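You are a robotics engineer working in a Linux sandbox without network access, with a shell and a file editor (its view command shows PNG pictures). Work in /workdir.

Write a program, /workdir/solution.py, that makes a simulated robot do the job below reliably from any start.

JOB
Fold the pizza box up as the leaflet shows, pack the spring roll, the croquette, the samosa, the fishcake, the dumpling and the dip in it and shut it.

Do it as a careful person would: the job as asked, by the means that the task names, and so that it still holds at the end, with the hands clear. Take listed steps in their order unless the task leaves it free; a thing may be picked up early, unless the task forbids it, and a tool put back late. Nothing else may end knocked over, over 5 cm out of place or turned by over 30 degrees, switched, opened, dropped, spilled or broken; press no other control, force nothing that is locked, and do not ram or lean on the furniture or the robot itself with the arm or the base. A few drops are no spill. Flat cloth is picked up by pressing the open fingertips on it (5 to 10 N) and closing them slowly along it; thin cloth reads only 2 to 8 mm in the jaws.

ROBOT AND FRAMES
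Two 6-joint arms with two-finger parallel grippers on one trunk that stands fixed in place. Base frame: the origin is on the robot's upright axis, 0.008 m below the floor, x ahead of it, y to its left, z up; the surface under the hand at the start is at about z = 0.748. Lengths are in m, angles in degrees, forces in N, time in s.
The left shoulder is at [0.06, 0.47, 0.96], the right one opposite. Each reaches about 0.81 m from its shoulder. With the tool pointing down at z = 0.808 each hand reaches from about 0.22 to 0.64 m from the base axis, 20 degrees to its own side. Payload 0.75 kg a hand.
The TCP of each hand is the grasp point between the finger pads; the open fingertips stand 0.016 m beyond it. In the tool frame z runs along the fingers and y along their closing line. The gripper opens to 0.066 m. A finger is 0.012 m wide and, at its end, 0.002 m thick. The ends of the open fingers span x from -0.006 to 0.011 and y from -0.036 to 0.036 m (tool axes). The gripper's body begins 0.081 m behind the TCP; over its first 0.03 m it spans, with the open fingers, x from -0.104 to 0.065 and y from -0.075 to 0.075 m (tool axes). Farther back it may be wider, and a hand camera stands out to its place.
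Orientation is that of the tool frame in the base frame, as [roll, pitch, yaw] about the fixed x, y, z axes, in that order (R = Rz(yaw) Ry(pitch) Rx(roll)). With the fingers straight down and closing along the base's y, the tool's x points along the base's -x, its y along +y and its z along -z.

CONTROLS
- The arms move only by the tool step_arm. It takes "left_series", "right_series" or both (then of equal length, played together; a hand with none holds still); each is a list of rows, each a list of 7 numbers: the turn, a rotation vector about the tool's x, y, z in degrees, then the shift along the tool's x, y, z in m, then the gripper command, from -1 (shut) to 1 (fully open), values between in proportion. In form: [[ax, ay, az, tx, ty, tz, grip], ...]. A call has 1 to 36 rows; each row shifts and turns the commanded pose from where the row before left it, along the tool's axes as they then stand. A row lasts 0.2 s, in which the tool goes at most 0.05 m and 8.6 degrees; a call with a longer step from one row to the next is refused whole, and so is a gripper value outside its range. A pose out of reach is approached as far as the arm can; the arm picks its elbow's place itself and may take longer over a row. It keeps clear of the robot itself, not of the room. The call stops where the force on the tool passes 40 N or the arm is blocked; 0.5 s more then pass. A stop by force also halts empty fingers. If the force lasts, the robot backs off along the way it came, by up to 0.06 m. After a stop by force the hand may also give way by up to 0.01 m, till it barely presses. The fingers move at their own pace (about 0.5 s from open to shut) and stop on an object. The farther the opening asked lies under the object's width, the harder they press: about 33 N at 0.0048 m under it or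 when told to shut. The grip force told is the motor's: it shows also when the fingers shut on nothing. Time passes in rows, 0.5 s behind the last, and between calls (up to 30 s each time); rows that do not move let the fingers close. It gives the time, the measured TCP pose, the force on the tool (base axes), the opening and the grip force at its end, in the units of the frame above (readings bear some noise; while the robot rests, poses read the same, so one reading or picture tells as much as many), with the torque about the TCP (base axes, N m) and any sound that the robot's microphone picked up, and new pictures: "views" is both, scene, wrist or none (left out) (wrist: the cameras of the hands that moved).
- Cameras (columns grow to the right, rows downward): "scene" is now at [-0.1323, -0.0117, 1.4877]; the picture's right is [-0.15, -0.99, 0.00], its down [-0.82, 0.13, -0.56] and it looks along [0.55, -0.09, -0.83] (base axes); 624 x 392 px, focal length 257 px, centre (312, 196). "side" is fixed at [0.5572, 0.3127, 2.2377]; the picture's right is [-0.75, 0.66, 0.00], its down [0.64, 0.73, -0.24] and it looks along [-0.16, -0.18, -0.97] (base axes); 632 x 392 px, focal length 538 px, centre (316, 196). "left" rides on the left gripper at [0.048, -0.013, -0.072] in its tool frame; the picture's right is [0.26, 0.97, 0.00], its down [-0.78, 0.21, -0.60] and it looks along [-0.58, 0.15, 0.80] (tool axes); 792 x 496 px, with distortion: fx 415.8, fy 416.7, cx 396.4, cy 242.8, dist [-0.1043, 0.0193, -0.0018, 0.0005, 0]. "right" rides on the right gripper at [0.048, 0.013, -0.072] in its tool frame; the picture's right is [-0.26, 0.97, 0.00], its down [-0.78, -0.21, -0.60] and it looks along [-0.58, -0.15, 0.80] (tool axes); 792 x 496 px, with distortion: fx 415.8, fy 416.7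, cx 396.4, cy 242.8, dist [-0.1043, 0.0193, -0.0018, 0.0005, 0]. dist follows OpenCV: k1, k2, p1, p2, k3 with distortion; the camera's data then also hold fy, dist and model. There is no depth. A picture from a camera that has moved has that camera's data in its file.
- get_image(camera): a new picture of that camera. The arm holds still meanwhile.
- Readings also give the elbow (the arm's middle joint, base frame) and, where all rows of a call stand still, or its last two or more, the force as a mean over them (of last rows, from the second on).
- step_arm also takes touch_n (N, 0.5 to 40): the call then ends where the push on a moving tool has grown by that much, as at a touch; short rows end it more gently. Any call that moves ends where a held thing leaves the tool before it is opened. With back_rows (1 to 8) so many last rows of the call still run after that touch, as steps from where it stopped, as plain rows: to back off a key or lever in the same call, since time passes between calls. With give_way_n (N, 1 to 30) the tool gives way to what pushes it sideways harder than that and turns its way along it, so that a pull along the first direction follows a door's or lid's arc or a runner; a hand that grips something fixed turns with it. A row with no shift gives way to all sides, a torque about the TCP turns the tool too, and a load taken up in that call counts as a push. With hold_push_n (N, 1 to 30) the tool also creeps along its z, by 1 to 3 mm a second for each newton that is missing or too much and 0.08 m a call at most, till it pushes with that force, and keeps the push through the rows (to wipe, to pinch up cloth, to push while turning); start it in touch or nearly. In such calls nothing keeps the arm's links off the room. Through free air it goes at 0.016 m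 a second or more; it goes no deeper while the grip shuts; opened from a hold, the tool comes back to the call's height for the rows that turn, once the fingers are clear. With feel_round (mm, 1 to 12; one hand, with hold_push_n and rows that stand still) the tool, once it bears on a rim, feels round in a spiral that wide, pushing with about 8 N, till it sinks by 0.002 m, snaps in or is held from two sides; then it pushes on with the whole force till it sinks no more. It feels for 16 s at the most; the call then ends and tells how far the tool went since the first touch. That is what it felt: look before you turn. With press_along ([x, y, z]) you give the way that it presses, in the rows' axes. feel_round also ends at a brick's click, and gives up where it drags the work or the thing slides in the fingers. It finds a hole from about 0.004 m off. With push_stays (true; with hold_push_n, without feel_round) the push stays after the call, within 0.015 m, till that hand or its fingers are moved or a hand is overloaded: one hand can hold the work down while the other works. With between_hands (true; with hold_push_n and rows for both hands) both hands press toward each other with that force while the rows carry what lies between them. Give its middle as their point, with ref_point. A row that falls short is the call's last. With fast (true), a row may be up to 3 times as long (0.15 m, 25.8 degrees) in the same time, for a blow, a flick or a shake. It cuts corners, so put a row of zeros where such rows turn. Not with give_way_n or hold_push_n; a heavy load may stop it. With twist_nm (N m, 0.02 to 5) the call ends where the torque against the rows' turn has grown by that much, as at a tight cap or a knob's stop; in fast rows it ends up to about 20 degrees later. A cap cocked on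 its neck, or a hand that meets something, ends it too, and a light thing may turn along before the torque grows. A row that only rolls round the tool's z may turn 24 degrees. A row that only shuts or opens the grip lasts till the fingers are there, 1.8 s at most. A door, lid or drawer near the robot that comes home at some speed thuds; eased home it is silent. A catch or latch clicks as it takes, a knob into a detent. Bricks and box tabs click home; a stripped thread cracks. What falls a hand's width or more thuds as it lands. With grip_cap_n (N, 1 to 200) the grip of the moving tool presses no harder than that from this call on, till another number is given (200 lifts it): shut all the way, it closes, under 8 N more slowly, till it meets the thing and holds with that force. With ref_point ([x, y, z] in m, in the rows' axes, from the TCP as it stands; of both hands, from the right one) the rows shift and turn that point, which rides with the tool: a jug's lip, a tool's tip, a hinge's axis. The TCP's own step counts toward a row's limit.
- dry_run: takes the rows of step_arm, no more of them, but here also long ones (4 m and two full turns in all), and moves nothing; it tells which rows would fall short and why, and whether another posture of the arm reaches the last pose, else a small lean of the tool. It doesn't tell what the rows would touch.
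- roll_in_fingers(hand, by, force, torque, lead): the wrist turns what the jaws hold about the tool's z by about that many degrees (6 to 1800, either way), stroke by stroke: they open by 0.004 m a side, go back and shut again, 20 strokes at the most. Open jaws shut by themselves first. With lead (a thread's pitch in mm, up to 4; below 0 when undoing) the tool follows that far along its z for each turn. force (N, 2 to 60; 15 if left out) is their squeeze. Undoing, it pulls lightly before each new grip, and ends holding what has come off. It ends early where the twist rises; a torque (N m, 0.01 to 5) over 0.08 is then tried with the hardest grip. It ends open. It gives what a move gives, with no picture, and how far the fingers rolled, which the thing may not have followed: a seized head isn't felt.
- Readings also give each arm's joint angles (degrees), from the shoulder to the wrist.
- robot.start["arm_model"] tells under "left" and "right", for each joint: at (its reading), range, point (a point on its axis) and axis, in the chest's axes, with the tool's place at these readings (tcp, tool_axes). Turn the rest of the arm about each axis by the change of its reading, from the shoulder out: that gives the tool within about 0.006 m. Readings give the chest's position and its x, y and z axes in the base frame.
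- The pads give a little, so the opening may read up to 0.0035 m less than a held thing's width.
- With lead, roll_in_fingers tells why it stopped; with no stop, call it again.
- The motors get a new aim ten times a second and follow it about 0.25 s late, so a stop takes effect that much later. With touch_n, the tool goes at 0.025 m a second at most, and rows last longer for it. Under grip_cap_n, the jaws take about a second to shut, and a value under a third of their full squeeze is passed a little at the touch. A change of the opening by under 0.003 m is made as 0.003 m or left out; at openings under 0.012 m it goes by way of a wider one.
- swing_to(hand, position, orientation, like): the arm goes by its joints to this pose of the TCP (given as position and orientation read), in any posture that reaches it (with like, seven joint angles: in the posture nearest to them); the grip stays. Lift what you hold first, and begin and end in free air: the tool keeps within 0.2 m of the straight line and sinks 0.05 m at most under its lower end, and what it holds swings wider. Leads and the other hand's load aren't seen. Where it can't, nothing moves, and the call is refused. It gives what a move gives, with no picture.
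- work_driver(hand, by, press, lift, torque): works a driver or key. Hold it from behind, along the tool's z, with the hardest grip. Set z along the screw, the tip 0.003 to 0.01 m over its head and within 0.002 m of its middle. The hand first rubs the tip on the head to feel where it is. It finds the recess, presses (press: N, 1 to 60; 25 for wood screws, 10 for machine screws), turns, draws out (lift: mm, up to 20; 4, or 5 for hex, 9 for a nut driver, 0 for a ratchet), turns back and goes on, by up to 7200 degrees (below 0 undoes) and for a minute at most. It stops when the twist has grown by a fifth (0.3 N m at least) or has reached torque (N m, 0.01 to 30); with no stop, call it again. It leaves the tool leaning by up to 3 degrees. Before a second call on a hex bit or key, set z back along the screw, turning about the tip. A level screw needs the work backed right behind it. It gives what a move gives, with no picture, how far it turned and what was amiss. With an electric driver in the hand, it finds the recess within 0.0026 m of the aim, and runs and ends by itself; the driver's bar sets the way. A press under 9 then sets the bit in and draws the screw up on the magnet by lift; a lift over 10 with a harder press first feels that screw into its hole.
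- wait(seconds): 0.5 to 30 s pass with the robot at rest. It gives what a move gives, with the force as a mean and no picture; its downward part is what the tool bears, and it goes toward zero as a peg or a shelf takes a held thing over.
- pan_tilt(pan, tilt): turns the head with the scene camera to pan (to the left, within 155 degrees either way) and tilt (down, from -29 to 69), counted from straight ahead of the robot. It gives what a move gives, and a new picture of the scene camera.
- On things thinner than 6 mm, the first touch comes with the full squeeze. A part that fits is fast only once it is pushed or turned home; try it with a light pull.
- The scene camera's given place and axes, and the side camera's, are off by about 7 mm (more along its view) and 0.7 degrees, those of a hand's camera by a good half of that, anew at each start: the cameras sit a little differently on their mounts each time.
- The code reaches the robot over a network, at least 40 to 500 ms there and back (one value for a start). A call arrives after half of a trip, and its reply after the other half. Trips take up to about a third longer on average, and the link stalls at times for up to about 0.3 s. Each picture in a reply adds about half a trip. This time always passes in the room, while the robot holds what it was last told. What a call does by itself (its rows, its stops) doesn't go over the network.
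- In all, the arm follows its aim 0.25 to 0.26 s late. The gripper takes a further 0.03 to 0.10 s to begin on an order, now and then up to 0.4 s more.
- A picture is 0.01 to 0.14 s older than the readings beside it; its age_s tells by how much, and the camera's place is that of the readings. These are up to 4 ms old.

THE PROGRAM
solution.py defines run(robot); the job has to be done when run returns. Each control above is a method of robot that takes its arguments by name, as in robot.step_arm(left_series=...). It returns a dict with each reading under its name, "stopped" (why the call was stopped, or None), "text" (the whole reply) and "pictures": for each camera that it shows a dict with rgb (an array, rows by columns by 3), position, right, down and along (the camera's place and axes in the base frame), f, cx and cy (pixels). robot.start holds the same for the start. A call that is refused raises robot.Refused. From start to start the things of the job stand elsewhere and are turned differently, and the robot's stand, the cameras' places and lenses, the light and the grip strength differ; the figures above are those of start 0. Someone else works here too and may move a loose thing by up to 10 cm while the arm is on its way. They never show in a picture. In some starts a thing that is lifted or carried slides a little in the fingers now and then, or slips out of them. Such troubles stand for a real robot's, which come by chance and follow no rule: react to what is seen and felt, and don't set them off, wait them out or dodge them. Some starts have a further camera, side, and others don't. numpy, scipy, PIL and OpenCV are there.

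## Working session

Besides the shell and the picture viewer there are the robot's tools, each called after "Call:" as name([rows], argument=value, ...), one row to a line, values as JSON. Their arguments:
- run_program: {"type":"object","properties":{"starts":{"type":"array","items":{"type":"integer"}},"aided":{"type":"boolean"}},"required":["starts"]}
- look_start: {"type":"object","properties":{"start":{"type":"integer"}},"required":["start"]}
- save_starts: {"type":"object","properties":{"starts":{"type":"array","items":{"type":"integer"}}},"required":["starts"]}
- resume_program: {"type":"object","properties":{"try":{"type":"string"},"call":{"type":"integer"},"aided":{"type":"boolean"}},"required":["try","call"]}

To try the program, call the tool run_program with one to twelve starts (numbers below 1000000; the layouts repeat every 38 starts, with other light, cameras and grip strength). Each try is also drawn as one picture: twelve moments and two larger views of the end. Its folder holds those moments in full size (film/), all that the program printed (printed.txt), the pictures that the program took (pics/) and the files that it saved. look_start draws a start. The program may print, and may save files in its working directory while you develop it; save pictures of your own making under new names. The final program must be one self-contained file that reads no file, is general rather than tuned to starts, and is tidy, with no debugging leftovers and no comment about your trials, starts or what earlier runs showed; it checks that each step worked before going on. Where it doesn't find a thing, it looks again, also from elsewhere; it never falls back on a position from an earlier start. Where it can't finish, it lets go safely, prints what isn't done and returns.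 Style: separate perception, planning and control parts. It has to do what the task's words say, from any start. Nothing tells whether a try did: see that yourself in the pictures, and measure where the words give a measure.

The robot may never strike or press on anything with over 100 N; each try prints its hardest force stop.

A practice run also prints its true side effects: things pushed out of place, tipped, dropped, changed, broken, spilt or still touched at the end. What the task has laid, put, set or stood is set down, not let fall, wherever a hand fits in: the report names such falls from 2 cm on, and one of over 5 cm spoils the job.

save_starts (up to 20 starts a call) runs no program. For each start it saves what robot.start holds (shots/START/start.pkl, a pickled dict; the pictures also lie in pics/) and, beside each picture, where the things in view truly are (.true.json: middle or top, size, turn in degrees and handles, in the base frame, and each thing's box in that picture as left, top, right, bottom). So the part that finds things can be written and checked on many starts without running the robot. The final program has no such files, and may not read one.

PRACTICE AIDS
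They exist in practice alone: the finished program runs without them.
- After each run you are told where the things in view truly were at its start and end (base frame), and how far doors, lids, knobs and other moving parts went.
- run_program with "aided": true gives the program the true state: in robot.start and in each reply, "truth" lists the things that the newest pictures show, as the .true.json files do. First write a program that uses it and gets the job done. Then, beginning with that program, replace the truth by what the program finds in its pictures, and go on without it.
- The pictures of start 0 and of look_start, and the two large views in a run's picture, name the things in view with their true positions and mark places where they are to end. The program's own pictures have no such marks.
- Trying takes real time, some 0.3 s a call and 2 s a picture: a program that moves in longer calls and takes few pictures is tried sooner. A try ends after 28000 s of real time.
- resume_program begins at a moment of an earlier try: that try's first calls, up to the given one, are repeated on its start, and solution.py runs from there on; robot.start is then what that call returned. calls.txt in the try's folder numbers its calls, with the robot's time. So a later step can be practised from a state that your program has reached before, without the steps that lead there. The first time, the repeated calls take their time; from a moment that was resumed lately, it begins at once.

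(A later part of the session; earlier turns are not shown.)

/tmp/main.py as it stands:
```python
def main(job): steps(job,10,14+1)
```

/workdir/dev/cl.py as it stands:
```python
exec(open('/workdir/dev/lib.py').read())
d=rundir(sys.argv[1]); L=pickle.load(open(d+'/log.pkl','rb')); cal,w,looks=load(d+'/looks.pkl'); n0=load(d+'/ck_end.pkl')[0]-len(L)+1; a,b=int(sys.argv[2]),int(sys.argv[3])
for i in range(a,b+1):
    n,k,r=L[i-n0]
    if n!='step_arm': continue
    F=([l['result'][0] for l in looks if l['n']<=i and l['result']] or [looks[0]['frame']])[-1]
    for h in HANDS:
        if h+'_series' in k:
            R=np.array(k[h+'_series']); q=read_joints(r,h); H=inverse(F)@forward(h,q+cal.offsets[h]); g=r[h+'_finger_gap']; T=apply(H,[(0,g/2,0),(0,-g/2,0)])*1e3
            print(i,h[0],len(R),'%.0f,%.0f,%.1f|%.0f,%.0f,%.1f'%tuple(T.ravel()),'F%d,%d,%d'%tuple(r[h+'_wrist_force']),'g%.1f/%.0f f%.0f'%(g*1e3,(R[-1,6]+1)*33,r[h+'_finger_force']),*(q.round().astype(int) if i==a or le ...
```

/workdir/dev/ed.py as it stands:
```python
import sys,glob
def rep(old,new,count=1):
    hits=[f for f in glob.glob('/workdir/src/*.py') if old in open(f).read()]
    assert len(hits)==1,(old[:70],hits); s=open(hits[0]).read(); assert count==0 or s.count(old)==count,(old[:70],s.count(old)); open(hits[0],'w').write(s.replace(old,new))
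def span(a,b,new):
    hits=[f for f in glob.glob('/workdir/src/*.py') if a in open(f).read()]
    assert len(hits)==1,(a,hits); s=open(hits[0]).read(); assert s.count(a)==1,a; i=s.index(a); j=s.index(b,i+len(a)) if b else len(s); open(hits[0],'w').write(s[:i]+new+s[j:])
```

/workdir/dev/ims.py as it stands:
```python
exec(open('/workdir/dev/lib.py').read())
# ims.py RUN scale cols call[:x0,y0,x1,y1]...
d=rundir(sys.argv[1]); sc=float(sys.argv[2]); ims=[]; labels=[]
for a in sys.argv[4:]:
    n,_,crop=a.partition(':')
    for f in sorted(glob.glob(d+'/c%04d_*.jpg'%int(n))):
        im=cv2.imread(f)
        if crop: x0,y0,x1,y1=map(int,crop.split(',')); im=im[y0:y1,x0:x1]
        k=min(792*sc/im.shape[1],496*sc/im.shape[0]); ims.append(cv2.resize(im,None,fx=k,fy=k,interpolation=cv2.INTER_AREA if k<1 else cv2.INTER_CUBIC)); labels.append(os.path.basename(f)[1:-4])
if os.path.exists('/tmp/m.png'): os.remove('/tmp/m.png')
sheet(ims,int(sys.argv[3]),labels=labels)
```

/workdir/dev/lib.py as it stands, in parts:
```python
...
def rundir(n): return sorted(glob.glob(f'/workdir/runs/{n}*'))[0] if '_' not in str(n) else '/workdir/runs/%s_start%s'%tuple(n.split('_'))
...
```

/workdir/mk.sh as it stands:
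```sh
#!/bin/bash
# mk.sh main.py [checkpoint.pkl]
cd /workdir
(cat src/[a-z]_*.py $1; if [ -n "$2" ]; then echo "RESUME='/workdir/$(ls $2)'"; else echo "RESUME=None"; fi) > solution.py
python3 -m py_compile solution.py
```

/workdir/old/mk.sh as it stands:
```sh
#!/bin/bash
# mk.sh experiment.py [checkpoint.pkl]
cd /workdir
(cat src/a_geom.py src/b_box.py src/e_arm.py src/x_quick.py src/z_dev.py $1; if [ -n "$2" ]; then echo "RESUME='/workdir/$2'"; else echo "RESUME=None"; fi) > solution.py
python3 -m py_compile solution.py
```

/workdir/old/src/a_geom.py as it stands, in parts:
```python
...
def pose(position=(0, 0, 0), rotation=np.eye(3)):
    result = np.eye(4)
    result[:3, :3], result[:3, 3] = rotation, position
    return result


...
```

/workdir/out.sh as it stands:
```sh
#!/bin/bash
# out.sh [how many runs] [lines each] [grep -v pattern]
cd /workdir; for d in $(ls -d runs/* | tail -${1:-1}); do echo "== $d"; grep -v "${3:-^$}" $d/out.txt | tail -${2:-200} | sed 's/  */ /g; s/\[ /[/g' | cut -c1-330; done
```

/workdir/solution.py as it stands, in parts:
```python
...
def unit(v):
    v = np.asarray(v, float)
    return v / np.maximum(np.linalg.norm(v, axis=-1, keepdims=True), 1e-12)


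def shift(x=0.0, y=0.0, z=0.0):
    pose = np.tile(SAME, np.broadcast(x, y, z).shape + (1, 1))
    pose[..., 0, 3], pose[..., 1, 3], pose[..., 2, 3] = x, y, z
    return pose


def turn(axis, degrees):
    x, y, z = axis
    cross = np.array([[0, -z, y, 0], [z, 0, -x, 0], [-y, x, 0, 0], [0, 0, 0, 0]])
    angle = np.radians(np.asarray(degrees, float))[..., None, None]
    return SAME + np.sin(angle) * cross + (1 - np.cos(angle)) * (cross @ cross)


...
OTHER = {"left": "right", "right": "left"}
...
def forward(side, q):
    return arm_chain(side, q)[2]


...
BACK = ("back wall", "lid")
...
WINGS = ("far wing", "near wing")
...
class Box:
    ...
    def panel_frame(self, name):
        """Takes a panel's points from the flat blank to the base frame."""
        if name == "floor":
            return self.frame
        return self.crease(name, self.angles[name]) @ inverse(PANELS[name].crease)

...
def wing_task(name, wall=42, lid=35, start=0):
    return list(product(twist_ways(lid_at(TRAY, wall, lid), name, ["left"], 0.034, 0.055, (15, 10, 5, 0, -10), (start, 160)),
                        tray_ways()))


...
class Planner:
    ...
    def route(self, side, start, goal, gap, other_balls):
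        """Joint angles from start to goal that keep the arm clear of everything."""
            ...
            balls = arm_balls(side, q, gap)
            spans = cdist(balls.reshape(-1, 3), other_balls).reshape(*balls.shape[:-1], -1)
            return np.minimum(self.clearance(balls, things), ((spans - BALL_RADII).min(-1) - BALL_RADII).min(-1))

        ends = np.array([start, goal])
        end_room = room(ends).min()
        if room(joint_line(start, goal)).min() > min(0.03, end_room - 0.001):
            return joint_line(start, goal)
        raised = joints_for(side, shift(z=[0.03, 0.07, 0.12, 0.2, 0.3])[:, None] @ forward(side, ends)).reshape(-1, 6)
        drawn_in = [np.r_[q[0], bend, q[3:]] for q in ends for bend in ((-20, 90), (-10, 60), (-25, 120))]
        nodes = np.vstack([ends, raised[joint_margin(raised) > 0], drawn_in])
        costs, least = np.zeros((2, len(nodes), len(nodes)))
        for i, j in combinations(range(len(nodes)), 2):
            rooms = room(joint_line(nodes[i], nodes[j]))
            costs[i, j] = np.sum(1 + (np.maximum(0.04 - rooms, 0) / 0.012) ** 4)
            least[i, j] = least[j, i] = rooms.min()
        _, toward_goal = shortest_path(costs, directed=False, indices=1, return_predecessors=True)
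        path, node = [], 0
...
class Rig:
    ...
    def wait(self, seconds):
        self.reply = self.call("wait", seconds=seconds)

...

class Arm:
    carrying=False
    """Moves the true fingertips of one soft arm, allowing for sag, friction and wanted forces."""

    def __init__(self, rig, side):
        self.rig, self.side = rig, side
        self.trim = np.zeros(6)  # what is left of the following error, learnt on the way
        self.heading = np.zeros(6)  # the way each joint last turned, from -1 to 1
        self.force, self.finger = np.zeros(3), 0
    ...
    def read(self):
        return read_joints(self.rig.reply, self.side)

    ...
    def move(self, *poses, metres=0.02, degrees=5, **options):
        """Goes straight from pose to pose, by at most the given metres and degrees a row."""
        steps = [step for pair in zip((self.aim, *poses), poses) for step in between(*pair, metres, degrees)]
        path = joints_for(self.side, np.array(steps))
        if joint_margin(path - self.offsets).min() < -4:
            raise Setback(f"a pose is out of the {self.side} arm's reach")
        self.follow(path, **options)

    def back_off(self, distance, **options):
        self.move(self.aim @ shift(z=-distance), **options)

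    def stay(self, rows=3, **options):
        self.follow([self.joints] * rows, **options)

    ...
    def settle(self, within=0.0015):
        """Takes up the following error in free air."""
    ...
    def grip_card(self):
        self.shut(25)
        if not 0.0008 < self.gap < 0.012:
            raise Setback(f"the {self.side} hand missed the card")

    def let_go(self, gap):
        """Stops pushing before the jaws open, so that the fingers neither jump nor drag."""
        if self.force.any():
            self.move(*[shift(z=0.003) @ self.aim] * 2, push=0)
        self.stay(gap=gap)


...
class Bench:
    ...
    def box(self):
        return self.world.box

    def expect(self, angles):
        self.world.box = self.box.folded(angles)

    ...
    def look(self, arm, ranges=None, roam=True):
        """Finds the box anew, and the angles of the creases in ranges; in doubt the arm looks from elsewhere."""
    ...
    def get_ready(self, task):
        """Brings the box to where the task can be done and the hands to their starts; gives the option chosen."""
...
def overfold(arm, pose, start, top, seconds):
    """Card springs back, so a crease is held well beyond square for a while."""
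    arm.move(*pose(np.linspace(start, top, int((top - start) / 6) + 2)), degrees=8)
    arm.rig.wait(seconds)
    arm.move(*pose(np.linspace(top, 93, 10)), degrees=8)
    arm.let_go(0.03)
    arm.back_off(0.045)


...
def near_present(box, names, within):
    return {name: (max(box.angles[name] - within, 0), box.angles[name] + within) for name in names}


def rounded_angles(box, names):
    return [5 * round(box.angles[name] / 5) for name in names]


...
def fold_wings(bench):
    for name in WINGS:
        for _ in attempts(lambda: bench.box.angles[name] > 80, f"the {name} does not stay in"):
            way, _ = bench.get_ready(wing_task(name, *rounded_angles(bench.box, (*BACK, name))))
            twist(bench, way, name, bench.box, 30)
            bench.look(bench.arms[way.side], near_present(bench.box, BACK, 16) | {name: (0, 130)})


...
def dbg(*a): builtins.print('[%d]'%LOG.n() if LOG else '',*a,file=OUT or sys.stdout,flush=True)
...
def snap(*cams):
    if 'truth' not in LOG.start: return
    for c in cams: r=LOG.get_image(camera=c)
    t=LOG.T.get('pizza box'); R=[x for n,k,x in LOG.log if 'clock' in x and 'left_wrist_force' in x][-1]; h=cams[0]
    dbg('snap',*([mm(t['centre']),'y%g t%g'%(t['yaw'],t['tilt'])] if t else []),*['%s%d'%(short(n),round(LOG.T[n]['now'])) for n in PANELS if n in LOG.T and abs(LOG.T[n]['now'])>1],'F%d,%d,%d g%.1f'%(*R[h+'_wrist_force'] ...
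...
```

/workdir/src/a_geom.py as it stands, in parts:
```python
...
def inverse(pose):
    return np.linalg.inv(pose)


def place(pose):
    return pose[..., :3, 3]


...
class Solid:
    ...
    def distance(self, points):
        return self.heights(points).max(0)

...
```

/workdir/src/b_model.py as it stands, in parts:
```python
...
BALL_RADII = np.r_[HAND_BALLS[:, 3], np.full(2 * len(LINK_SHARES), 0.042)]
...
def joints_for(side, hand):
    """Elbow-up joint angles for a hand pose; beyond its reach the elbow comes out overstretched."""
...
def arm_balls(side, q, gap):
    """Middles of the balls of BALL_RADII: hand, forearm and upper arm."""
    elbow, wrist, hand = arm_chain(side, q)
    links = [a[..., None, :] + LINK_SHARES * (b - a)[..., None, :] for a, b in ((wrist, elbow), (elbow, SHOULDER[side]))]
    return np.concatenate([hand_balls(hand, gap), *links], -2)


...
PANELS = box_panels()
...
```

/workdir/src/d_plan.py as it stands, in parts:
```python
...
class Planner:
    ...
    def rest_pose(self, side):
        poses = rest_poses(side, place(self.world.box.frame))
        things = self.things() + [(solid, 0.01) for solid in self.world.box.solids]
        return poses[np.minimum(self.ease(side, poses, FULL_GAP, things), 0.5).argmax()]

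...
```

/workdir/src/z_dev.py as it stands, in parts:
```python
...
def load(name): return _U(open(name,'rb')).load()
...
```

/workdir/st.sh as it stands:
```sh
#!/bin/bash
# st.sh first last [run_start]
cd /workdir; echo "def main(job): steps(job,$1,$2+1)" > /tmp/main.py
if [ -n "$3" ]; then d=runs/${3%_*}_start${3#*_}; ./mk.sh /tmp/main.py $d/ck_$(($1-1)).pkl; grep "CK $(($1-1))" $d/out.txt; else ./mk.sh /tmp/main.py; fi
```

View /tmp/m.png

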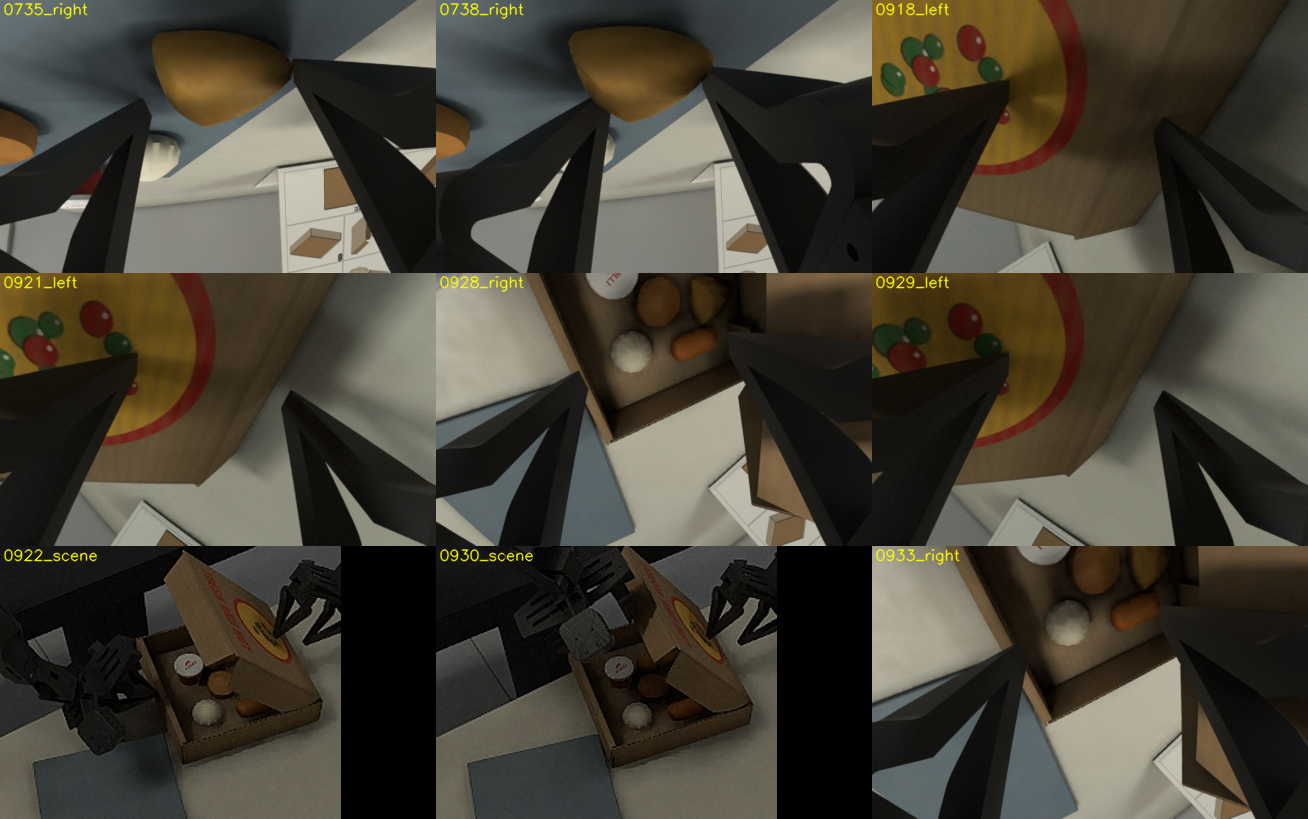

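```bash
cd /workdir; python3 dev/ims.py 071_23 0.55 3 900:240,80,390,230 904:240,80,390,230 910:240,80,390,230 919:240,80,390,230 922:240,80,390,230 928:400,0,792,250 942 945 953; python3 dev/cl.py 071_23 889 927
```

```text
889 r 17 -2,-131,99.2|-2,-131,99.2 F-4,-2,1 g0.0/0 f0 36 24 116 93 36 -34 
890 r 3 0,-119,43.0|0,-119,43.0 F-1,-2,2 g0.0/0 f0 
891 r 1 -2,-121,43.1|-2,-121,43.1 F3,2,-4 g0.0/0 f0 
892 r 1 -2,-122,42.3|-2,-122,42.3 F2,1,-4 g0.0/0 f0 
893 r 1 -1,-121,42.7|-1,-121,42.7 F3,1,-3 g0.0/0 f0 
894 r 3 -0,-113,41.5|-0,-113,41.5 F-1,-3,2 g0.0/0 f0 
895 l 31 -0,174,34.9|-0,174,34.9 F-4,0,3 g0.0/0 f0 
896 l 1 -0,175,33.4|-0,175,33.4 F-1,0,-3 g0.0/0 f0 
897 l 1 3,176,38.4|3,176,38.4 F0,0,-4 g0.0/0 f0 
898 l 1 0,176,34.3|0,176,34.3 F-2,0,2 g0.0/0 f0 
901 l 15 -1,125,30.7|-1,125,30.7 F0,1,-3 g0.0/0 f0 
902 r 2 -3,-108,42.7|-3,-108,42.7 F-3,-2,1 g0.0/0 f0 
905 l 3 1,130,29.1|1,120,41.5 F-1,2,1 g15.6/16 f0 
908 l 3 2,129,30.9|2,112,58.4 F0,0,2 g32.3/33 f0 
911 l 3 1,127,32.0|1,106,76.5 F0,0,1 g49.4/50 f0 
914 l 3 -2,126,31.5|-1,103,93.4 F-2,2,3 g66.1/66 f0 
917 l 5 -0,110,37.5|-0,86,98.5 F0,3,-3 g65.7/66 f0 
920 l 16 13,121,52.3|13,69,92.0 F-4,15,12 g65.7/66 f0 
923 l 3 14,122,54.1|14,68,92.0 F-6,15,15 g66.1/66 f0 
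924 r 2 5,-114,40.3|5,-114,40.3 F-1,-4,2 g0.0/0 f0 
925 r 5 0,-151,111.9|0,-151,111.9 F2,2,-2 g0.0/0 f0 
926 r 5 3,-56,165.7|2,-116,138.5 F-5,-9,-2 g65.4/66 f0 
```

View /tmp/m.png

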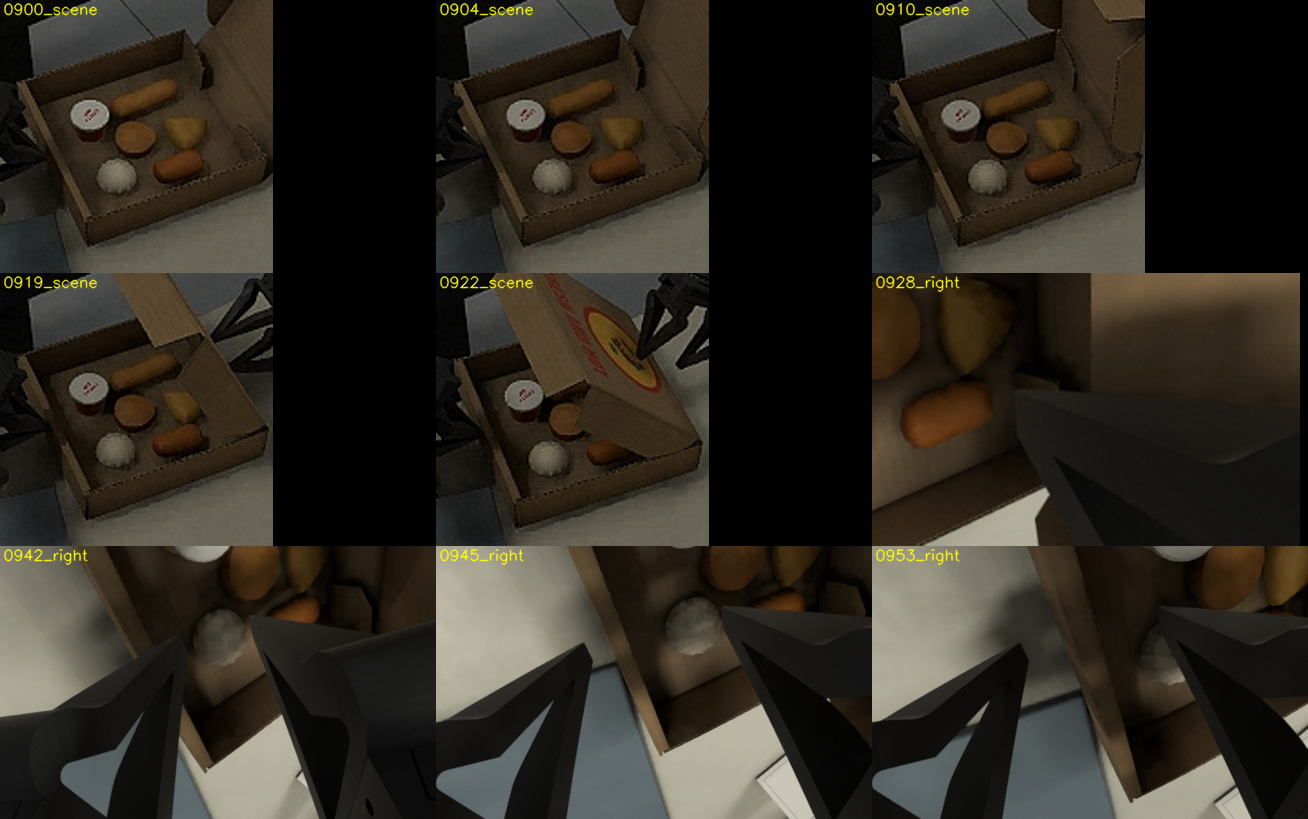

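```bash
cd /workdir; cat > /tmp/e.py <<'EOF'
exec(open('/workdir/dev/ed.py').read())
rep('''    arm.rig.wait(seconds)
''','''    arm.rig.wait(seconds)
    snap(arm.side,'scene',OTHER[arm.side]) #DBG
''')
rep('bench.box.angles[name] > 80, f"the {name} does not stay in"','bench.box.angles[name] > 89, f"the {name} does not stay in"')
EOF
python3 /tmp/e.py; grep -v snap runs/069_start23/out.txt | cut -c1-200; ./st.sh 5 5 069_23; sed -i 's/^class Arm:$/class Arm:\n    carrying=False/' solution.py
```

```text
[520] look 0 box 384 221 y-0.6 err 5 -1 2 -0.6 t0
[530] look 1 box 386 222 y-0.8 err 6 -1 2 -0.8 t0
[530] ready l[0,0] r[ns,0.05,35,-1]
[572] look 2 box 388 210 y-1.4 err 4 -9 2 0.6 t0 bw=23 l=17/5
[572] CK 4 t=924 real=133
[578] look 3 box 387 196 y-1.8 err 3 -23 2 0.2 t0
[578] ready l[fwg,0.055,80,-1,0.034] r[ns,0.05,35,-1]
[593] look 4 box 384 213 y-1.7 err 4 -7 -2 0.3 t2 bw=27 l=11/1 fwg=81/80
[598] look 5 box 385 217 y-1.9 err 5 -3 -2 0.1 t2
[598] ready l[nwg,-0.055,-75,1,0.034] r[ns,0.05,35,-1]
[611] look 6 box 386 213 y-1.6 err 6 -7 1 0.4 t1 bw=29 l=7 nwg=90/88
[611] CK 5 t=1051 real=303
[616] look 7 box 387 217 y-1.9 err 7 -3 1 0.1 t0
[616] ready l[lf,0,0,1,0.025] r[ns,0.05,35,-1]
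[633] look 8 box 386 218 y-2.6 err 5 -1 1 -0.6 t0 bw=30 l=6 lf=86/86
[633] CK 6 t=1118 real=396
[633] CK end t=1118 real=396
[572] CK 4 t=924 real=133
```

Call:
resume_program(try="069_start23", call=572, aided=true)

```text
start 23: the program ran to its end; ended at 929 s after 3 calls; force stops 0; side effects: none; picture: runs/072_start23/film.png
truly, at the start (base frame, m): pizza box middle [0.434, 0.171, 0.741], turned -9.0 degrees; spring roll middle [0.429, -0.179, 0.762], turned -102.0 degrees; pizza box inside top [0.435, 0.173, 0.743], turned -9.0 degrees; croquette middle [0.484, -0.236, 0.763], turned -111.0 degrees; samosa middle [0.521, -0.157, 0.76], turned -96.0 degrees; fishcake middle [0.559, -0.262, 0.759], turned -106.0 degrees; dumpling middle [0.597, -0.184, 0.763], turned -114.0 degrees; dip middle [0.653, -0.242, 0.765], turned -91.0 degrees; pizza box left front ear middle [0.288, 0.061, 0.741], turned to -0.0 degrees (shut 90.0, open 0.0); pizza box front wall middle [0.413, 0.04, 0.741], turned to -0.0 degrees (shut 90.0, open 0.0); pizza box wall top middle [0.409, 0.012, 0.741], turned to -0.0 degrees (shut 90.0, open 0.0); pizza box left side middle [0.309, 0.191, 0.741], turned to 0.0 degrees (shut 90.0, open 0.0); pizza box inner wall middle [0.404, -0.016, 0.741], turned to 0.0 degrees (shut 90.0, open 0.0); pizza box right front ear middle [0.538, 0.02, 0.741], turned to -0.0 degrees (shut 90.0, open 0.0); pizza box right side middle [0.56, 0.151, 0.741], turned to 0.0 degrees (shut 90.0, open 0.0); pizza box left back ear middle [0.33, 0.321, 0.741], turned to 0.0 degrees (shut 90.0, open 0.0)
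truly, at the end (base frame, m): pizza box middle [0.383, 0.219, 0.741], turned -2.0 degrees; spring roll middle [0.429, -0.179, 0.762], turned -102.0 degrees; pizza box inside top [0.383, 0.221, 0.743], turned -2.0 degrees; croquette middle [0.484, -0.236, 0.763], turned -111.0 degrees; samosa middle [0.521, -0.157, 0.76], turned -96.0 degrees; fishcake middle [0.559, -0.262, 0.759], turned -106.0 degrees; dumpling middle [0.597, -0.184, 0.763], turned -114.0 degrees; dip middle [0.653, -0.242, 0.765], turned -91.0 degrees; pizza box left front ear middle [0.308, 0.118, 0.767], turned to 89.6 degrees (shut 90.0, open 0.0); pizza box lid middle [0.389, 0.447, 0.833], turned to 4.5 degrees (shut 90.0, open 0.0); pizza box wall top middle [0.38, 0.116, 0.792], turned to 90.5 degrees (shut 90.0, open 0.0); pizza box lid flap middle [0.392, 0.543, 0.91], turned to 1.2 degrees (shut 90.0, open 0.0); pizza box front wall middle [0.38, 0.112, 0.767], turned to 89.4 degrees (shut 90.0, open 0.0); pizza box inner wall middle [0.38, 0.119, 0.767], turned to 88.7 degrees (shut 90.0, open 0.0); pizza box left side middle [0.281, 0.222, 0.767], turned to 89.3 degrees (shut 90.0, open 0.0); pizza box left lid wing middle [0.272, 0.453, 0.836], turned to 0.0 degrees (shut 90.0, open 0.0)
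truly, parts that move: pizza box left front ear turns from 90 (shut) to 0 (open) degrees: -0 at the start, -0 to 89.6 on the way, 89.6 at the end; pizza box front wall turns from 90 (shut) to 0 (open) degrees: -0 at the start, -0 to 89.4 on the way, 89.4 at the end; pizza box wall top turns from 90 (shut) to 0 (open) degrees: -0 at the start, -0 to 90.5 on the way, 90.5 at the end; pizza box left side turns from 90 (shut) to 0 (open) degrees: 0 at the start, 0 to 89.3 on the way, 89.3 at the end; pizza box inner wall turns from 90 (shut) to 0 (open) degrees: 0 at the start, 0 to 88.7 on the way, 88.7 at the end; pizza box right front ear turns from 90 (shut) to 0 (open) degrees: -0 at the start, -0 to -0 on the way, -0 at the end; pizza box right side turns from 90 (shut) to 0 (open) degrees: 0 at the start, 0 to 89.2 on the way, 89.2 at the end; pizza box left back ear turns from 90 (shut) to 0 (open) degrees: 0 at the start, 0 to 92.8 on the way, 92.8 at the end
```

```bash
cd /workdir; ./out.sh 1 90
```

```text
== runs/072_start23
[575] EXC [('steps', 2371), ('fold_wings', 2061), ('get_ready', 1775), ('take_hold', 1781), ('rest', 1725), ('travel', 1718), ('route', 1338)] Setback('the left arm has no free route')
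[575] CK end t=928 real=4
```

```bash
cd /workdir; cat > /tmp/t.py <<'EOF'
exec(open('/workdir/dev/lib.py').read())
n,b=load(rundir('072_23')+'/ck_end.pkl'); a=b.arms['left']; P=b.planner
print(b.box.angles); print('hand in box',inverse(b.box.frame)@a.aim, a.joints, a.gap)
g=joints_for('left',P.rest_pose('left')); print(g, place(P.rest_pose('left')))
for q in a.joints,g:
    balls=arm_balls('left',q,0.066)
    print({n:round((s.distance(balls)-BALL_RADII).min(),3) for n,s in zip(PANELS,b.box.solids) if (s.distance(balls)-BALL_RADII).min()<0.08})
EOF
python3 /tmp/t.py
```

```text
{'floor': 0.0, 'front wall': 90, 'wall top': 90, 'inner wall': 90, 'back wall': np.float64(23.080462243986062), 'lid': np.float64(16.955520929927133), 'lid flap': 0.0, 'near tab': 0.0, 'near side': 90, 'near front ear': 90, 'near back ear': np.float64(91.40640908104277), 'near wing': 0.0, 'far tab': 0.0, 'far side': 90, 'far front ear': 90, 'far back ear': np.float64(94.45503339449897), 'far wing': 0.0}
hand in box [[-1.    -0.006  0.008 -0.005]
 [-0.01   0.616 -0.788  0.312]
 [ 0.    -0.788 -0.616  0.045]
 [ 0.     0.     0.     1.   ]] [ 33.495  36.802 107.44  -42.104  76.112  60.185] 0.0
[  1.344 -28.327 118.762 -12.87   84.258  67.999] [0.29 0.43 1.04]
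{'lid': np.float64(0.022), 'lid flap': np.float64(0.007), 'near wing': np.float64(0.047), 'far wing': np.float64(0.053)}
{}
```

```bash
cd /workdir; cat > /tmp/e.py <<'EOF'
exec(open('/workdir/dev/ed.py').read())
span("        raised = joints_for(side, shift(z=[0.03","        drawn_in =",'''        hands = forward(side, ends)
        away = shift(*0.1 * unit((place(hands) - place(self.world.box.frame)) * (1, 1, 0)).T)
        raised = [*shift(z=[0.03, 0.07, 0.12, 0.2, 0.3])[:, None] @ hands, *shift(z=[0.02, 0.2])[:, None] @ away @ hands,
                  hands @ shift(z=-0.07)]
        raised = joints_for(side, np.concatenate(raised))
''')
EOF
python3 /tmp/e.py; cat >> /tmp/t.py <<'EOF'
t=time.time(); r=P.route('left',a.joints,g,0.066,b.arms['right'].balls); print(len(r),time.time()-t)
EOF
python3 /tmp/t.py | tail -3;  ./st.sh 4 5 068_23; sed -i 's/^class Arm:$/class Arm:\n    carrying=False/' solution.py
```

```text
{'lid': np.float64(0.022), 'lid flap': np.float64(0.007), 'near wing': np.float64(0.047), 'far wing': np.float64(0.053)}
{}
25 0.1269383430480957
[514] CK 3 t=827 real=161
```

Call:
resume_program(try="068_start23", call=514, aided=true)

```text
start 23: the program ran to its end; ended at 1248 s after 168 calls; force stops 0; side effects: pizza box left side is still touched; picture: runs/073_start23/film.png
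truly, at the start (base frame, m): pizza box middle [0.434, 0.171, 0.741], turned -9.0 degrees; spring roll middle [0.429, -0.179, 0.762], turned -102.0 degrees; pizza box inside top [0.435, 0.173, 0.743], turned -9.0 degrees; croquette middle [0.484, -0.236, 0.763], turned -111.0 degrees; samosa middle [0.521, -0.157, 0.76], turned -96.0 degrees; fishcake middle [0.559, -0.262, 0.759], turned -106.0 degrees; dumpling middle [0.597, -0.184, 0.763], turned -114.0 degrees; dip middle [0.653, -0.242, 0.765], turned -91.0 degrees; pizza box left front ear middle [0.288, 0.061, 0.741], turned to -0.0 degrees (shut 90.0, open 0.0); pizza box front wall middle [0.413, 0.04, 0.741], turned to -0.0 degrees (shut 90.0, open 0.0); pizza box wall top middle [0.409, 0.012, 0.741], turned to -0.0 degrees (shut 90.0, open 0.0); pizza box left side middle [0.309, 0.191, 0.741], turned to 0.0 degrees (shut 90.0, open 0.0); pizza box inner wall middle [0.404, -0.016, 0.741], turned to 0.0 degrees (shut 90.0, open 0.0); pizza box right front ear middle [0.538, 0.02, 0.741], turned to -0.0 degrees (shut 90.0, open 0.0); pizza box right side middle [0.56, 0.151, 0.741], turned to 0.0 degrees (shut 90.0, open 0.0); pizza box left back ear middle [0.33, 0.321, 0.741], turned to 0.0 degrees (shut 90.0, open 0.0)
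truly, at the end (base frame, m): pizza box middle [0.378, 0.221, 0.742], turned -2.0 degrees; spring roll middle [0.429, -0.179, 0.762], turned -102.0 degrees; pizza box inside top [0.378, 0.222, 0.744], turned -2.0 degrees; croquette middle [0.484, -0.236, 0.763], turned -111.0 degrees; samosa middle [0.521, -0.157, 0.76], turned -96.0 degrees; fishcake middle [0.559, -0.262, 0.759], turned -106.0 degrees; dumpling middle [0.597, -0.184, 0.763], turned -114.0 degrees; dip middle [0.653, -0.242, 0.765], turned -91.0 degrees; pizza box left front ear middle [0.303, 0.119, 0.767], turned to 89.6 degrees (shut 90.0, open 0.0); pizza box left side middle [0.277, 0.224, 0.767], turned to 89.6 degrees (shut 90.0, open 0.0); pizza box lid flap middle [0.388, 0.566, 0.878], turned to -8.2 degrees (shut 90.0, open 0.0); pizza box inner wall middle [0.375, 0.121, 0.768], turned to 88.8 degrees (shut 90.0, open 0.0); pizza box wall top middle [0.375, 0.117, 0.793], turned to 90.4 degrees (shut 90.0, open 0.0); pizza box front wall middle [0.375, 0.114, 0.768], turned to 89.4 degrees (shut 90.0, open 0.0); pizza box left lid wing middle [0.287, 0.454, 0.839], turned to 87.9 degrees (shut 90.0, open 0.0); pizza box lid middle [0.385, 0.458, 0.82], turned to -4.4 degrees (shut 90.0, open 0.0)
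truly, parts that move: pizza box left front ear turns from 90 (shut) to 0 (open) degrees: -0 at the start, -0 to 89.6 on the way, 89.6 at the end; pizza box front wall turns from 90 (shut) to 0 (open) degrees: -0 at the start, -0 to 89.5 on the way, 89.4 at the end; pizza box wall top turns from 90 (shut) to 0 (open) degrees: -0 at the start, -0 to 90.5 on the way, 90.4 at the end; pizza box left side turns from 90 (shut) to 0 (open) degrees: 0 at the start, 0 to 91.5 on the way, 89.6 at the end; pizza box inner wall turns from 90 (shut) to 0 (open) degrees: 0 at the start, 0 to 88.8 on the way, 88.8 at the end; pizza box right front ear turns from 90 (shut) to 0 (open) degrees: -0 at the start, -0 to 89.6 on the way, 89.6 at the end; pizza box right side turns from 90 (shut) to 0 (open) degrees: 0 at the start, 0 to 89.2 on the way, 89.2 at the end; pizza box left back ear turns from 90 (shut) to 0 (open) degrees: 0 at the start, 0 to 92.8 on the way, 92.8 at the end
```

```bash
cd /workdir; ./out.sh 1 90
```

```text
== runs/073_start23
[520] look 0 box 384 220 y-0.6 err 5 -2 2 -0.6 t0 !fw=81/89
[530] look 1 box 387 222 y-0.6 err 7 -1 2 -0.6 t0 !fw=81/89
[530] ready l[0,0] r[ns,0.05,35,-1]
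[537] snap 380 219 757 y0 t8 fw89 wt90 iw89 l-2 ns89 nfe90 nbe93 F4,9,-3 g1.9
[540] snap 380 219 757 y0 t8 fw89 wt90 iw89 l-2 ns89 nfe90 nbe93 F4,4,-2 g0.0
[546] snap 383 220 741 y-1 t0 fw89 wt90 iw89 bw44 l14 ns89 nfe90 fbe93 F-3,0,2 g0.0
[553] snap 382 217 762 y0 t11 fw89 wt90 iw89 bw28 l9 ns89 nfe90 nbe93 F3,6,-4 g1.9
[556] snap 385 213 762 y-1 t9 fw89 wt90 iw89 bw46 ns89 nfe90 nbe93 fbe93 F3,0,-5 g0.0
[561] snap 385 219 741 y-2 t0 wt90 iw89 bw60 l16 ns89 nfe90 nbe93 fbe93 F3,1,-3 g0.0
[566] snap 385 218 741 y-2 t0 wt90 iw89 bw87 l8 ns89 nfe90 nbe93 fbe93 F4,4,-4 g0.0
[576] look 2 box 390 214 y-2.6 err 5 -4 2 -0.6 t0 !fw=81/89 bw=37 l=4
[576] CK 4 t=931 real=165
[582] look 3 box 390 214 y-2.5 err 5 -4 2 -0.5 t0 !fw=81/89
[582] ready l[fwg,0.055,80,-1,0.034] r[ns,0.05,35,-1]
[592] snap 384 215 752 y-4 t6 fw89 wt90 iw89 l4 lf-18 ns92 nfe90 nbe93 fwg146 F2,2,2 g4.2
[599] look 4 box 387 217 y-2.2 err 4 -1 -1 -0.2 t2 !fw=81/89 bw=32 l=8/4 !lf=0/-7 fwg=88/87
[599] ready l[fwg,0.055,75,-1,0.034] r[ns,0.05,35,-1]
[606] snap 381 217 754 y-4 t7 fw89 wt90 iw89 l3 lf-15 ns92 nbe93 fwg142 F2,1,2 g4.6
[613] look 5 box 384 218 y-2.2 err 4 0 -3 0.8 t3 !fw=81/89 bw=30 l=9/4 !lf=0/-7 fwg=89/87
[613] ready l[fwg,0.055,75,-1,0.034] r[ns,0.05,35,-1]
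[620] snap 378 218 755 y-3 t8 fw89 wt90 iw89 lf-13 ns92 nbe93 fwg138 F4,1,3 g5.7
[627] look 6 box 382 218 y-2.2 err 4 -1 -3 0.8 t3 !fw=81/89 bw=27 l=11/4 !lf=0/-7 fwg=89/87
[632] look 7 box 382 220 y-2.8 err 4 1 -3 -0.8 t3 !fw=81/89 !lf=0/-7
[632] ready l[nwg,-0.055,-75,1,0.034] r[ns,0.05,35,-1]
[641] snap 379 219 741 y-3 t0 fw89 wt90 iw89 l-5 lf-20 ns90 nfe90 nbe93 nwg147 F-6,-3,-2 g4.6
[648] look 8 box 384 219 y-2.3 err 6 -1 1 -0.3 t1 !fw=81/89 bw=29 l=1 !lf=0/-8 nwg=87/88
[653] look 9 box 383 219 y-2.5 err 5 -1 1 -0.5 t1 !fw=81/89 !lf=0/-8
[653] ready l[nwg,-0.055,-75,1,0.034] r[ns,0.05,35,-1]
[661] snap 379 219 741 y-3 t0 fw89 wt90 iw89 l-9 lf-20 ns90 nfe90 nwg147 F-7,-4,0 g4.6
[668] look 10 box 384 218 y-2.1 err 6 -2 1 -0.1 t0 !fw=81/89 bw=30 l=-1 !lf=0/-8 nwg=88/88
[668] ready l[nwg,-0.055,-75,1,0.034] r[ns,0.05,35,-1]
[675] snap 379 219 741 y-2 t0 fw89 wt90 iw89 l-10 lf-19 ns90 nfe90 nwg146 F-6,-2,0 g4.9
[682] look 11 box 384 218 y-1.9 err 6 -3 1 0.1 t0 !fw=81/89 bw=29 l=0/-4 !lf=0/-8 nwg=87/88
[682] EXC [('steps', 2375), ('fold_wings', 2064), ('attempts', 2288)] Setback('the near wing does not stay in')
[682] CK end t=1247 real=676
```

```bash
cd /workdir; grep -ho "\b[nf]s=[789][0-9]/[0-9]*\|\b[nf][fb]e=[789][0-9]/[0-9]*" runs/05[5-9]*/out.txt -H | sed 's/runs.//; s/.out.txt//' | tr '\n' ' '; cat > /tmp/main.py <<'EOF'
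def main(bench):
    bench.expect({"front wall":90})
    for name in WINGS:
        way,_=bench.get_ready(wing_task(name, *rounded_angles(bench.box, (*BACK, name))))
        arm, angle = bench.arms[way.side], bench.box.angles[name]; box=bench.box; pose=partial(way.pose,box)
        arm.move(*pose(angle, back=[0.04, 0]), gap=way.gap); arm.settle(); arm.grip_card()
        def S(t): dbg(t,arm.read().round(),bench.rig.reply['left_moment']); snap('left','scene','right')
        arm.move(*pose(np.linspace(angle,130,8)),degrees=8); S('130')
        arm.move(*pose(np.linspace(130,145,4)),degrees=8); S('145')
        arm.move(*pose(np.linspace(145,160,4)),degrees=8); S('160')
        arm.stay(squeeze=200); S('hard')
        try:
            arm.move(pose(170)); S('170')
            n=box.panel_frame('lid')[:3,2]; s=np.sign(pose(170)[:3,1]@n)
            arm.move(pose(170)@turn(X,s*10)); S('lean10')
            arm.move(pose(170)@turn(X,s*20)); S('lean20')
            arm.move(pose(180)@turn(X,s*20)); S('180 lean20')
        except Setback as e: dbg(e)
        bench.rig.wait(20); S('waited')
        arm.move(pose(160),*pose(np.linspace(160,96,10)),degrees=8); arm.let_go(0.03); arm.back_off(0.045)
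        bench.look(arm, near_present(bench.box, BACK, 16) | {name: (0, 130)})
EOF
./mk.sh /tmp/main.py runs/073_start23/ck_end.pkl;  sed -i 's/^class Arm:$/class Arm:\n    carrying=False/' solution.py
```

```text
058_start23:ns=83/83 058_start23:ns=83/83 058_start23:fs=84/84 058_start23:ns=83/82 058_start23:fs=85/84 058_start23:ns=84/83 058_start23:nfe=94/94 058_start23:fs=84/85 058_start23:ffe=91/92 058_start23:ns=85/84 058_start23:nbe=91/93 058_start23:fs=83/85 058_start23:fbe=94/93 
```

Call:
resume_program(try="073_start23", call=682, aided=true)

```text
start 23: the program ran to its end; ended at 1349 s after 78 calls; force stops 1, the hardest at 45 N; side effects: pizza box left side is still touched; picture: runs/074_start23/film.png
truly, at the start (base frame, m): pizza box middle [0.434, 0.171, 0.741], turned -9.0 degrees; spring roll middle [0.429, -0.179, 0.762], turned -102.0 degrees; pizza box inside top [0.435, 0.173, 0.743], turned -9.0 degrees; croquette middle [0.484, -0.236, 0.763], turned -111.0 degrees; samosa middle [0.521, -0.157, 0.76], turned -96.0 degrees; fishcake middle [0.559, -0.262, 0.759], turned -106.0 degrees; dumpling middle [0.597, -0.184, 0.763], turned -114.0 degrees; dip middle [0.653, -0.242, 0.765], turned -91.0 degrees; pizza box left front ear middle [0.288, 0.061, 0.741], turned to -0.0 degrees (shut 90.0, open 0.0); pizza box front wall middle [0.413, 0.04, 0.741], turned to -0.0 degrees (shut 90.0, open 0.0); pizza box wall top middle [0.409, 0.012, 0.741], turned to -0.0 degrees (shut 90.0, open 0.0); pizza box left side middle [0.309, 0.191, 0.741], turned to 0.0 degrees (shut 90.0, open 0.0); pizza box inner wall middle [0.404, -0.016, 0.741], turned to 0.0 degrees (shut 90.0, open 0.0); pizza box right front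 ear middle [0.538, 0.02, 0.741], turned to -0.0 degrees (shut 90.0, open 0.0); pizza box right side middle [0.56, 0.151, 0.741], turned to 0.0 degrees (shut 90.0, open 0.0); pizza box left back ear middle [0.33, 0.321, 0.741], turned to 0.0 degrees (shut 90.0, open 0.0)
truly, at the end (base frame, m): pizza box middle [0.379, 0.217, 0.745], turned -1.0 degrees; spring roll middle [0.429, -0.179, 0.762], turned -102.0 degrees; pizza box inside top [0.379, 0.218, 0.746], turned -1.0 degrees; croquette middle [0.484, -0.236, 0.763], turned -111.0 degrees; samosa middle [0.521, -0.157, 0.76], turned -96.0 degrees; fishcake middle [0.559, -0.262, 0.759], turned -106.0 degrees; dumpling middle [0.597, -0.184, 0.763], turned -114.0 degrees; dip middle [0.653, -0.242, 0.765], turned -91.0 degrees; pizza box left side middle [0.277, 0.219, 0.767], turned to 91.5 degrees (shut 90.0, open 0.0); pizza box left lid wing middle [0.285, 0.478, 0.782], turned to 89.1 degrees (shut 90.0, open 0.0); pizza box lid flap middle [0.385, 0.596, 0.773], turned to -8.8 degrees (shut 90.0, open 0.0); pizza box inner wall middle [0.376, 0.117, 0.77], turned to 88.8 degrees (shut 90.0, open 0.0); pizza box wall top middle [0.375, 0.113, 0.795], turned to 90.4 degrees (shut 90.0, open 0.0); pizza box front wall middle [0.376, 0.11, 0.77], turned to 89.4 degrees (shut 90.0, open 0.0); pizza box lid middle [0.383, 0.474, 0.765], turned to -8.0 degrees (shut 90.0, open 0.0); pizza box left back ear middle [0.307, 0.32, 0.767], turned to 92.7 degrees (shut 90.0, open 0.0)
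truly, parts that move: pizza box left front ear turns from 90 (shut) to 0 (open) degrees: -0 at the start, -0 to 89.6 on the way, 89.6 at the end; pizza box front wall turns from 90 (shut) to 0 (open) degrees: -0 at the start, -0 to 89.5 on the way, 89.4 at the end; pizza box wall top turns from 90 (shut) to 0 (open) degrees: -0 at the start, -0 to 90.5 on the way, 90.4 at the end; pizza box left side turns from 90 (shut) to 0 (open) degrees: 0 at the start, 0 to 91.5 on the way, 91.5 at the end; pizza box inner wall turns from 90 (shut) to 0 (open) degrees: 0 at the start, 0 to 88.8 on the way, 88.8 at the end; pizza box right front ear turns from 90 (shut) to 0 (open) degrees: -0 at the start, -0 to -0 on the way, -0 at the end; pizza box right side turns from 90 (shut) to 0 (open) degrees: 0 at the start, 0 to 89.2 on the way, 89.2 at the end; pizza box left back ear turns from 90 (shut) to 0 (open) degrees: 0 at the start, 0 to 92.8 on the way, 92.7 at the end
```

```bash
cd /workdir; ./out.sh 1 90 | sed 's/fw89 wt90 iw89//; s/nfe90//; s/nbe93//; s/fbe93//'
```

```text
== runs/074_start23
[692] look 0 box 385 216 y-1.0 err 6 0 2 -0.0 t0
[702] look 1 box 388 217 y-1.2 err 7 1 1 -0.2 t0 !lf=0/-9
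[702] ready l[fwg,0.055,75,-1,0.034] r[ns,0.05,35,1]
[709] 130 [34. 43. 94. -56. 88. 5.] [-0.18, 0.25, -0.25]
[712] snap 380 217 744 y0 t2  l-12 lf-11 ns90  fwg128 F5,4,-2 g1.9
[713] 145 [36. 44. 97. -59. 88. 22.] [-0.16, 0.38, 0.0]
[716] snap 380 217 747 y0 t3 fw90 wt90 iw89 l-12 lf-19 ns92   fwg140 F2,2,3 g2.3
[717] 160 [38. 46. 97. -61. 89. 39.] [0.12, 0.57, 0.48]
[720] snap 379 217 753 y0 t7 fw90 wt90 iw89 l-15 lf-15 ns92   fwg144 F2,3,2 g4.2
[721] hard [38. 46. 97. -61. 89. 40.] [0.13, 0.36, 0.37]
[724] snap 379 217 753 y0 t7 fw90 wt90 iw89 l-15 lf-15 ns92  fwg144 F3,4,1 g4.2
[725] 170 [38. 48. 97. -63. 91. 50.] [-0.07, 0.75, 0.76]
[728] snap 378 217 757 y-1 t9 fw90 wt90 iw89 l-15 lf-14 ns92  fwg146 F-1,-1,3 g5.3
[729] lean10 [36. 43. 99. -59. 84. 47.] [-0.58, 0.44, 0.62]
[732] snap 379 216 752 y-1 t6 fw90 wt90 iw89 l-6 lf-12 ns92   fwg149 F5,4,0 g6.5
[733] lean20 [33. 38. 100. -53. 78. 42.] [-0.73, 0.23, 0.47]
[736] snap 379 217 747 y-1 t3 fw90 wt90 iw89 lf-9 ns92  fwg153 F5,2,0 g8.0
[737] 180 lean20 [35. 38. 103. -56. 77. 54.] [-0.69, 0.75, 0.45]
[740] snap 378 217 749 y-1 t4  l2 lf-9 ns92  fwg155 F4,2,4 g9.9
[741] waited [35. 39. 103. -56. 76. 55.] [-0.51, 0.36, 0.65]
[744] snap 378 217 748 y-1 t4  l2 lf-9 ns92  fwg155 F3,1,2 g10.3
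[751] look 2 box 385 218 y-1.7 err 6 2 -3 -0.7 t3 bw=12 l=-7/-8 !lf=0/-9 fwg=94/92
[756] look 3 box 383 224 y-1.8 err 4 8 -3 -0.8 t3 !lf=0/-9
[756] ready l[nwg,-0.055,-75,1,0.034] r[ns,0.05,35,1]
[760] STOPPED stopped in row 1 (left hand): the force on the tool passed its limit at 45 N (the readings are from after the 
[760] EXC [('settle', 1637), ('stay', 1623), ('follow', 1602)] Setback('the left arm was held up: stopped in row 1 (left hand): the force on the tool passed its limit at 45 N (the readings are from after the stop); the commanded pose is now the measured one')
[760] CK end t=1348 real=116
```

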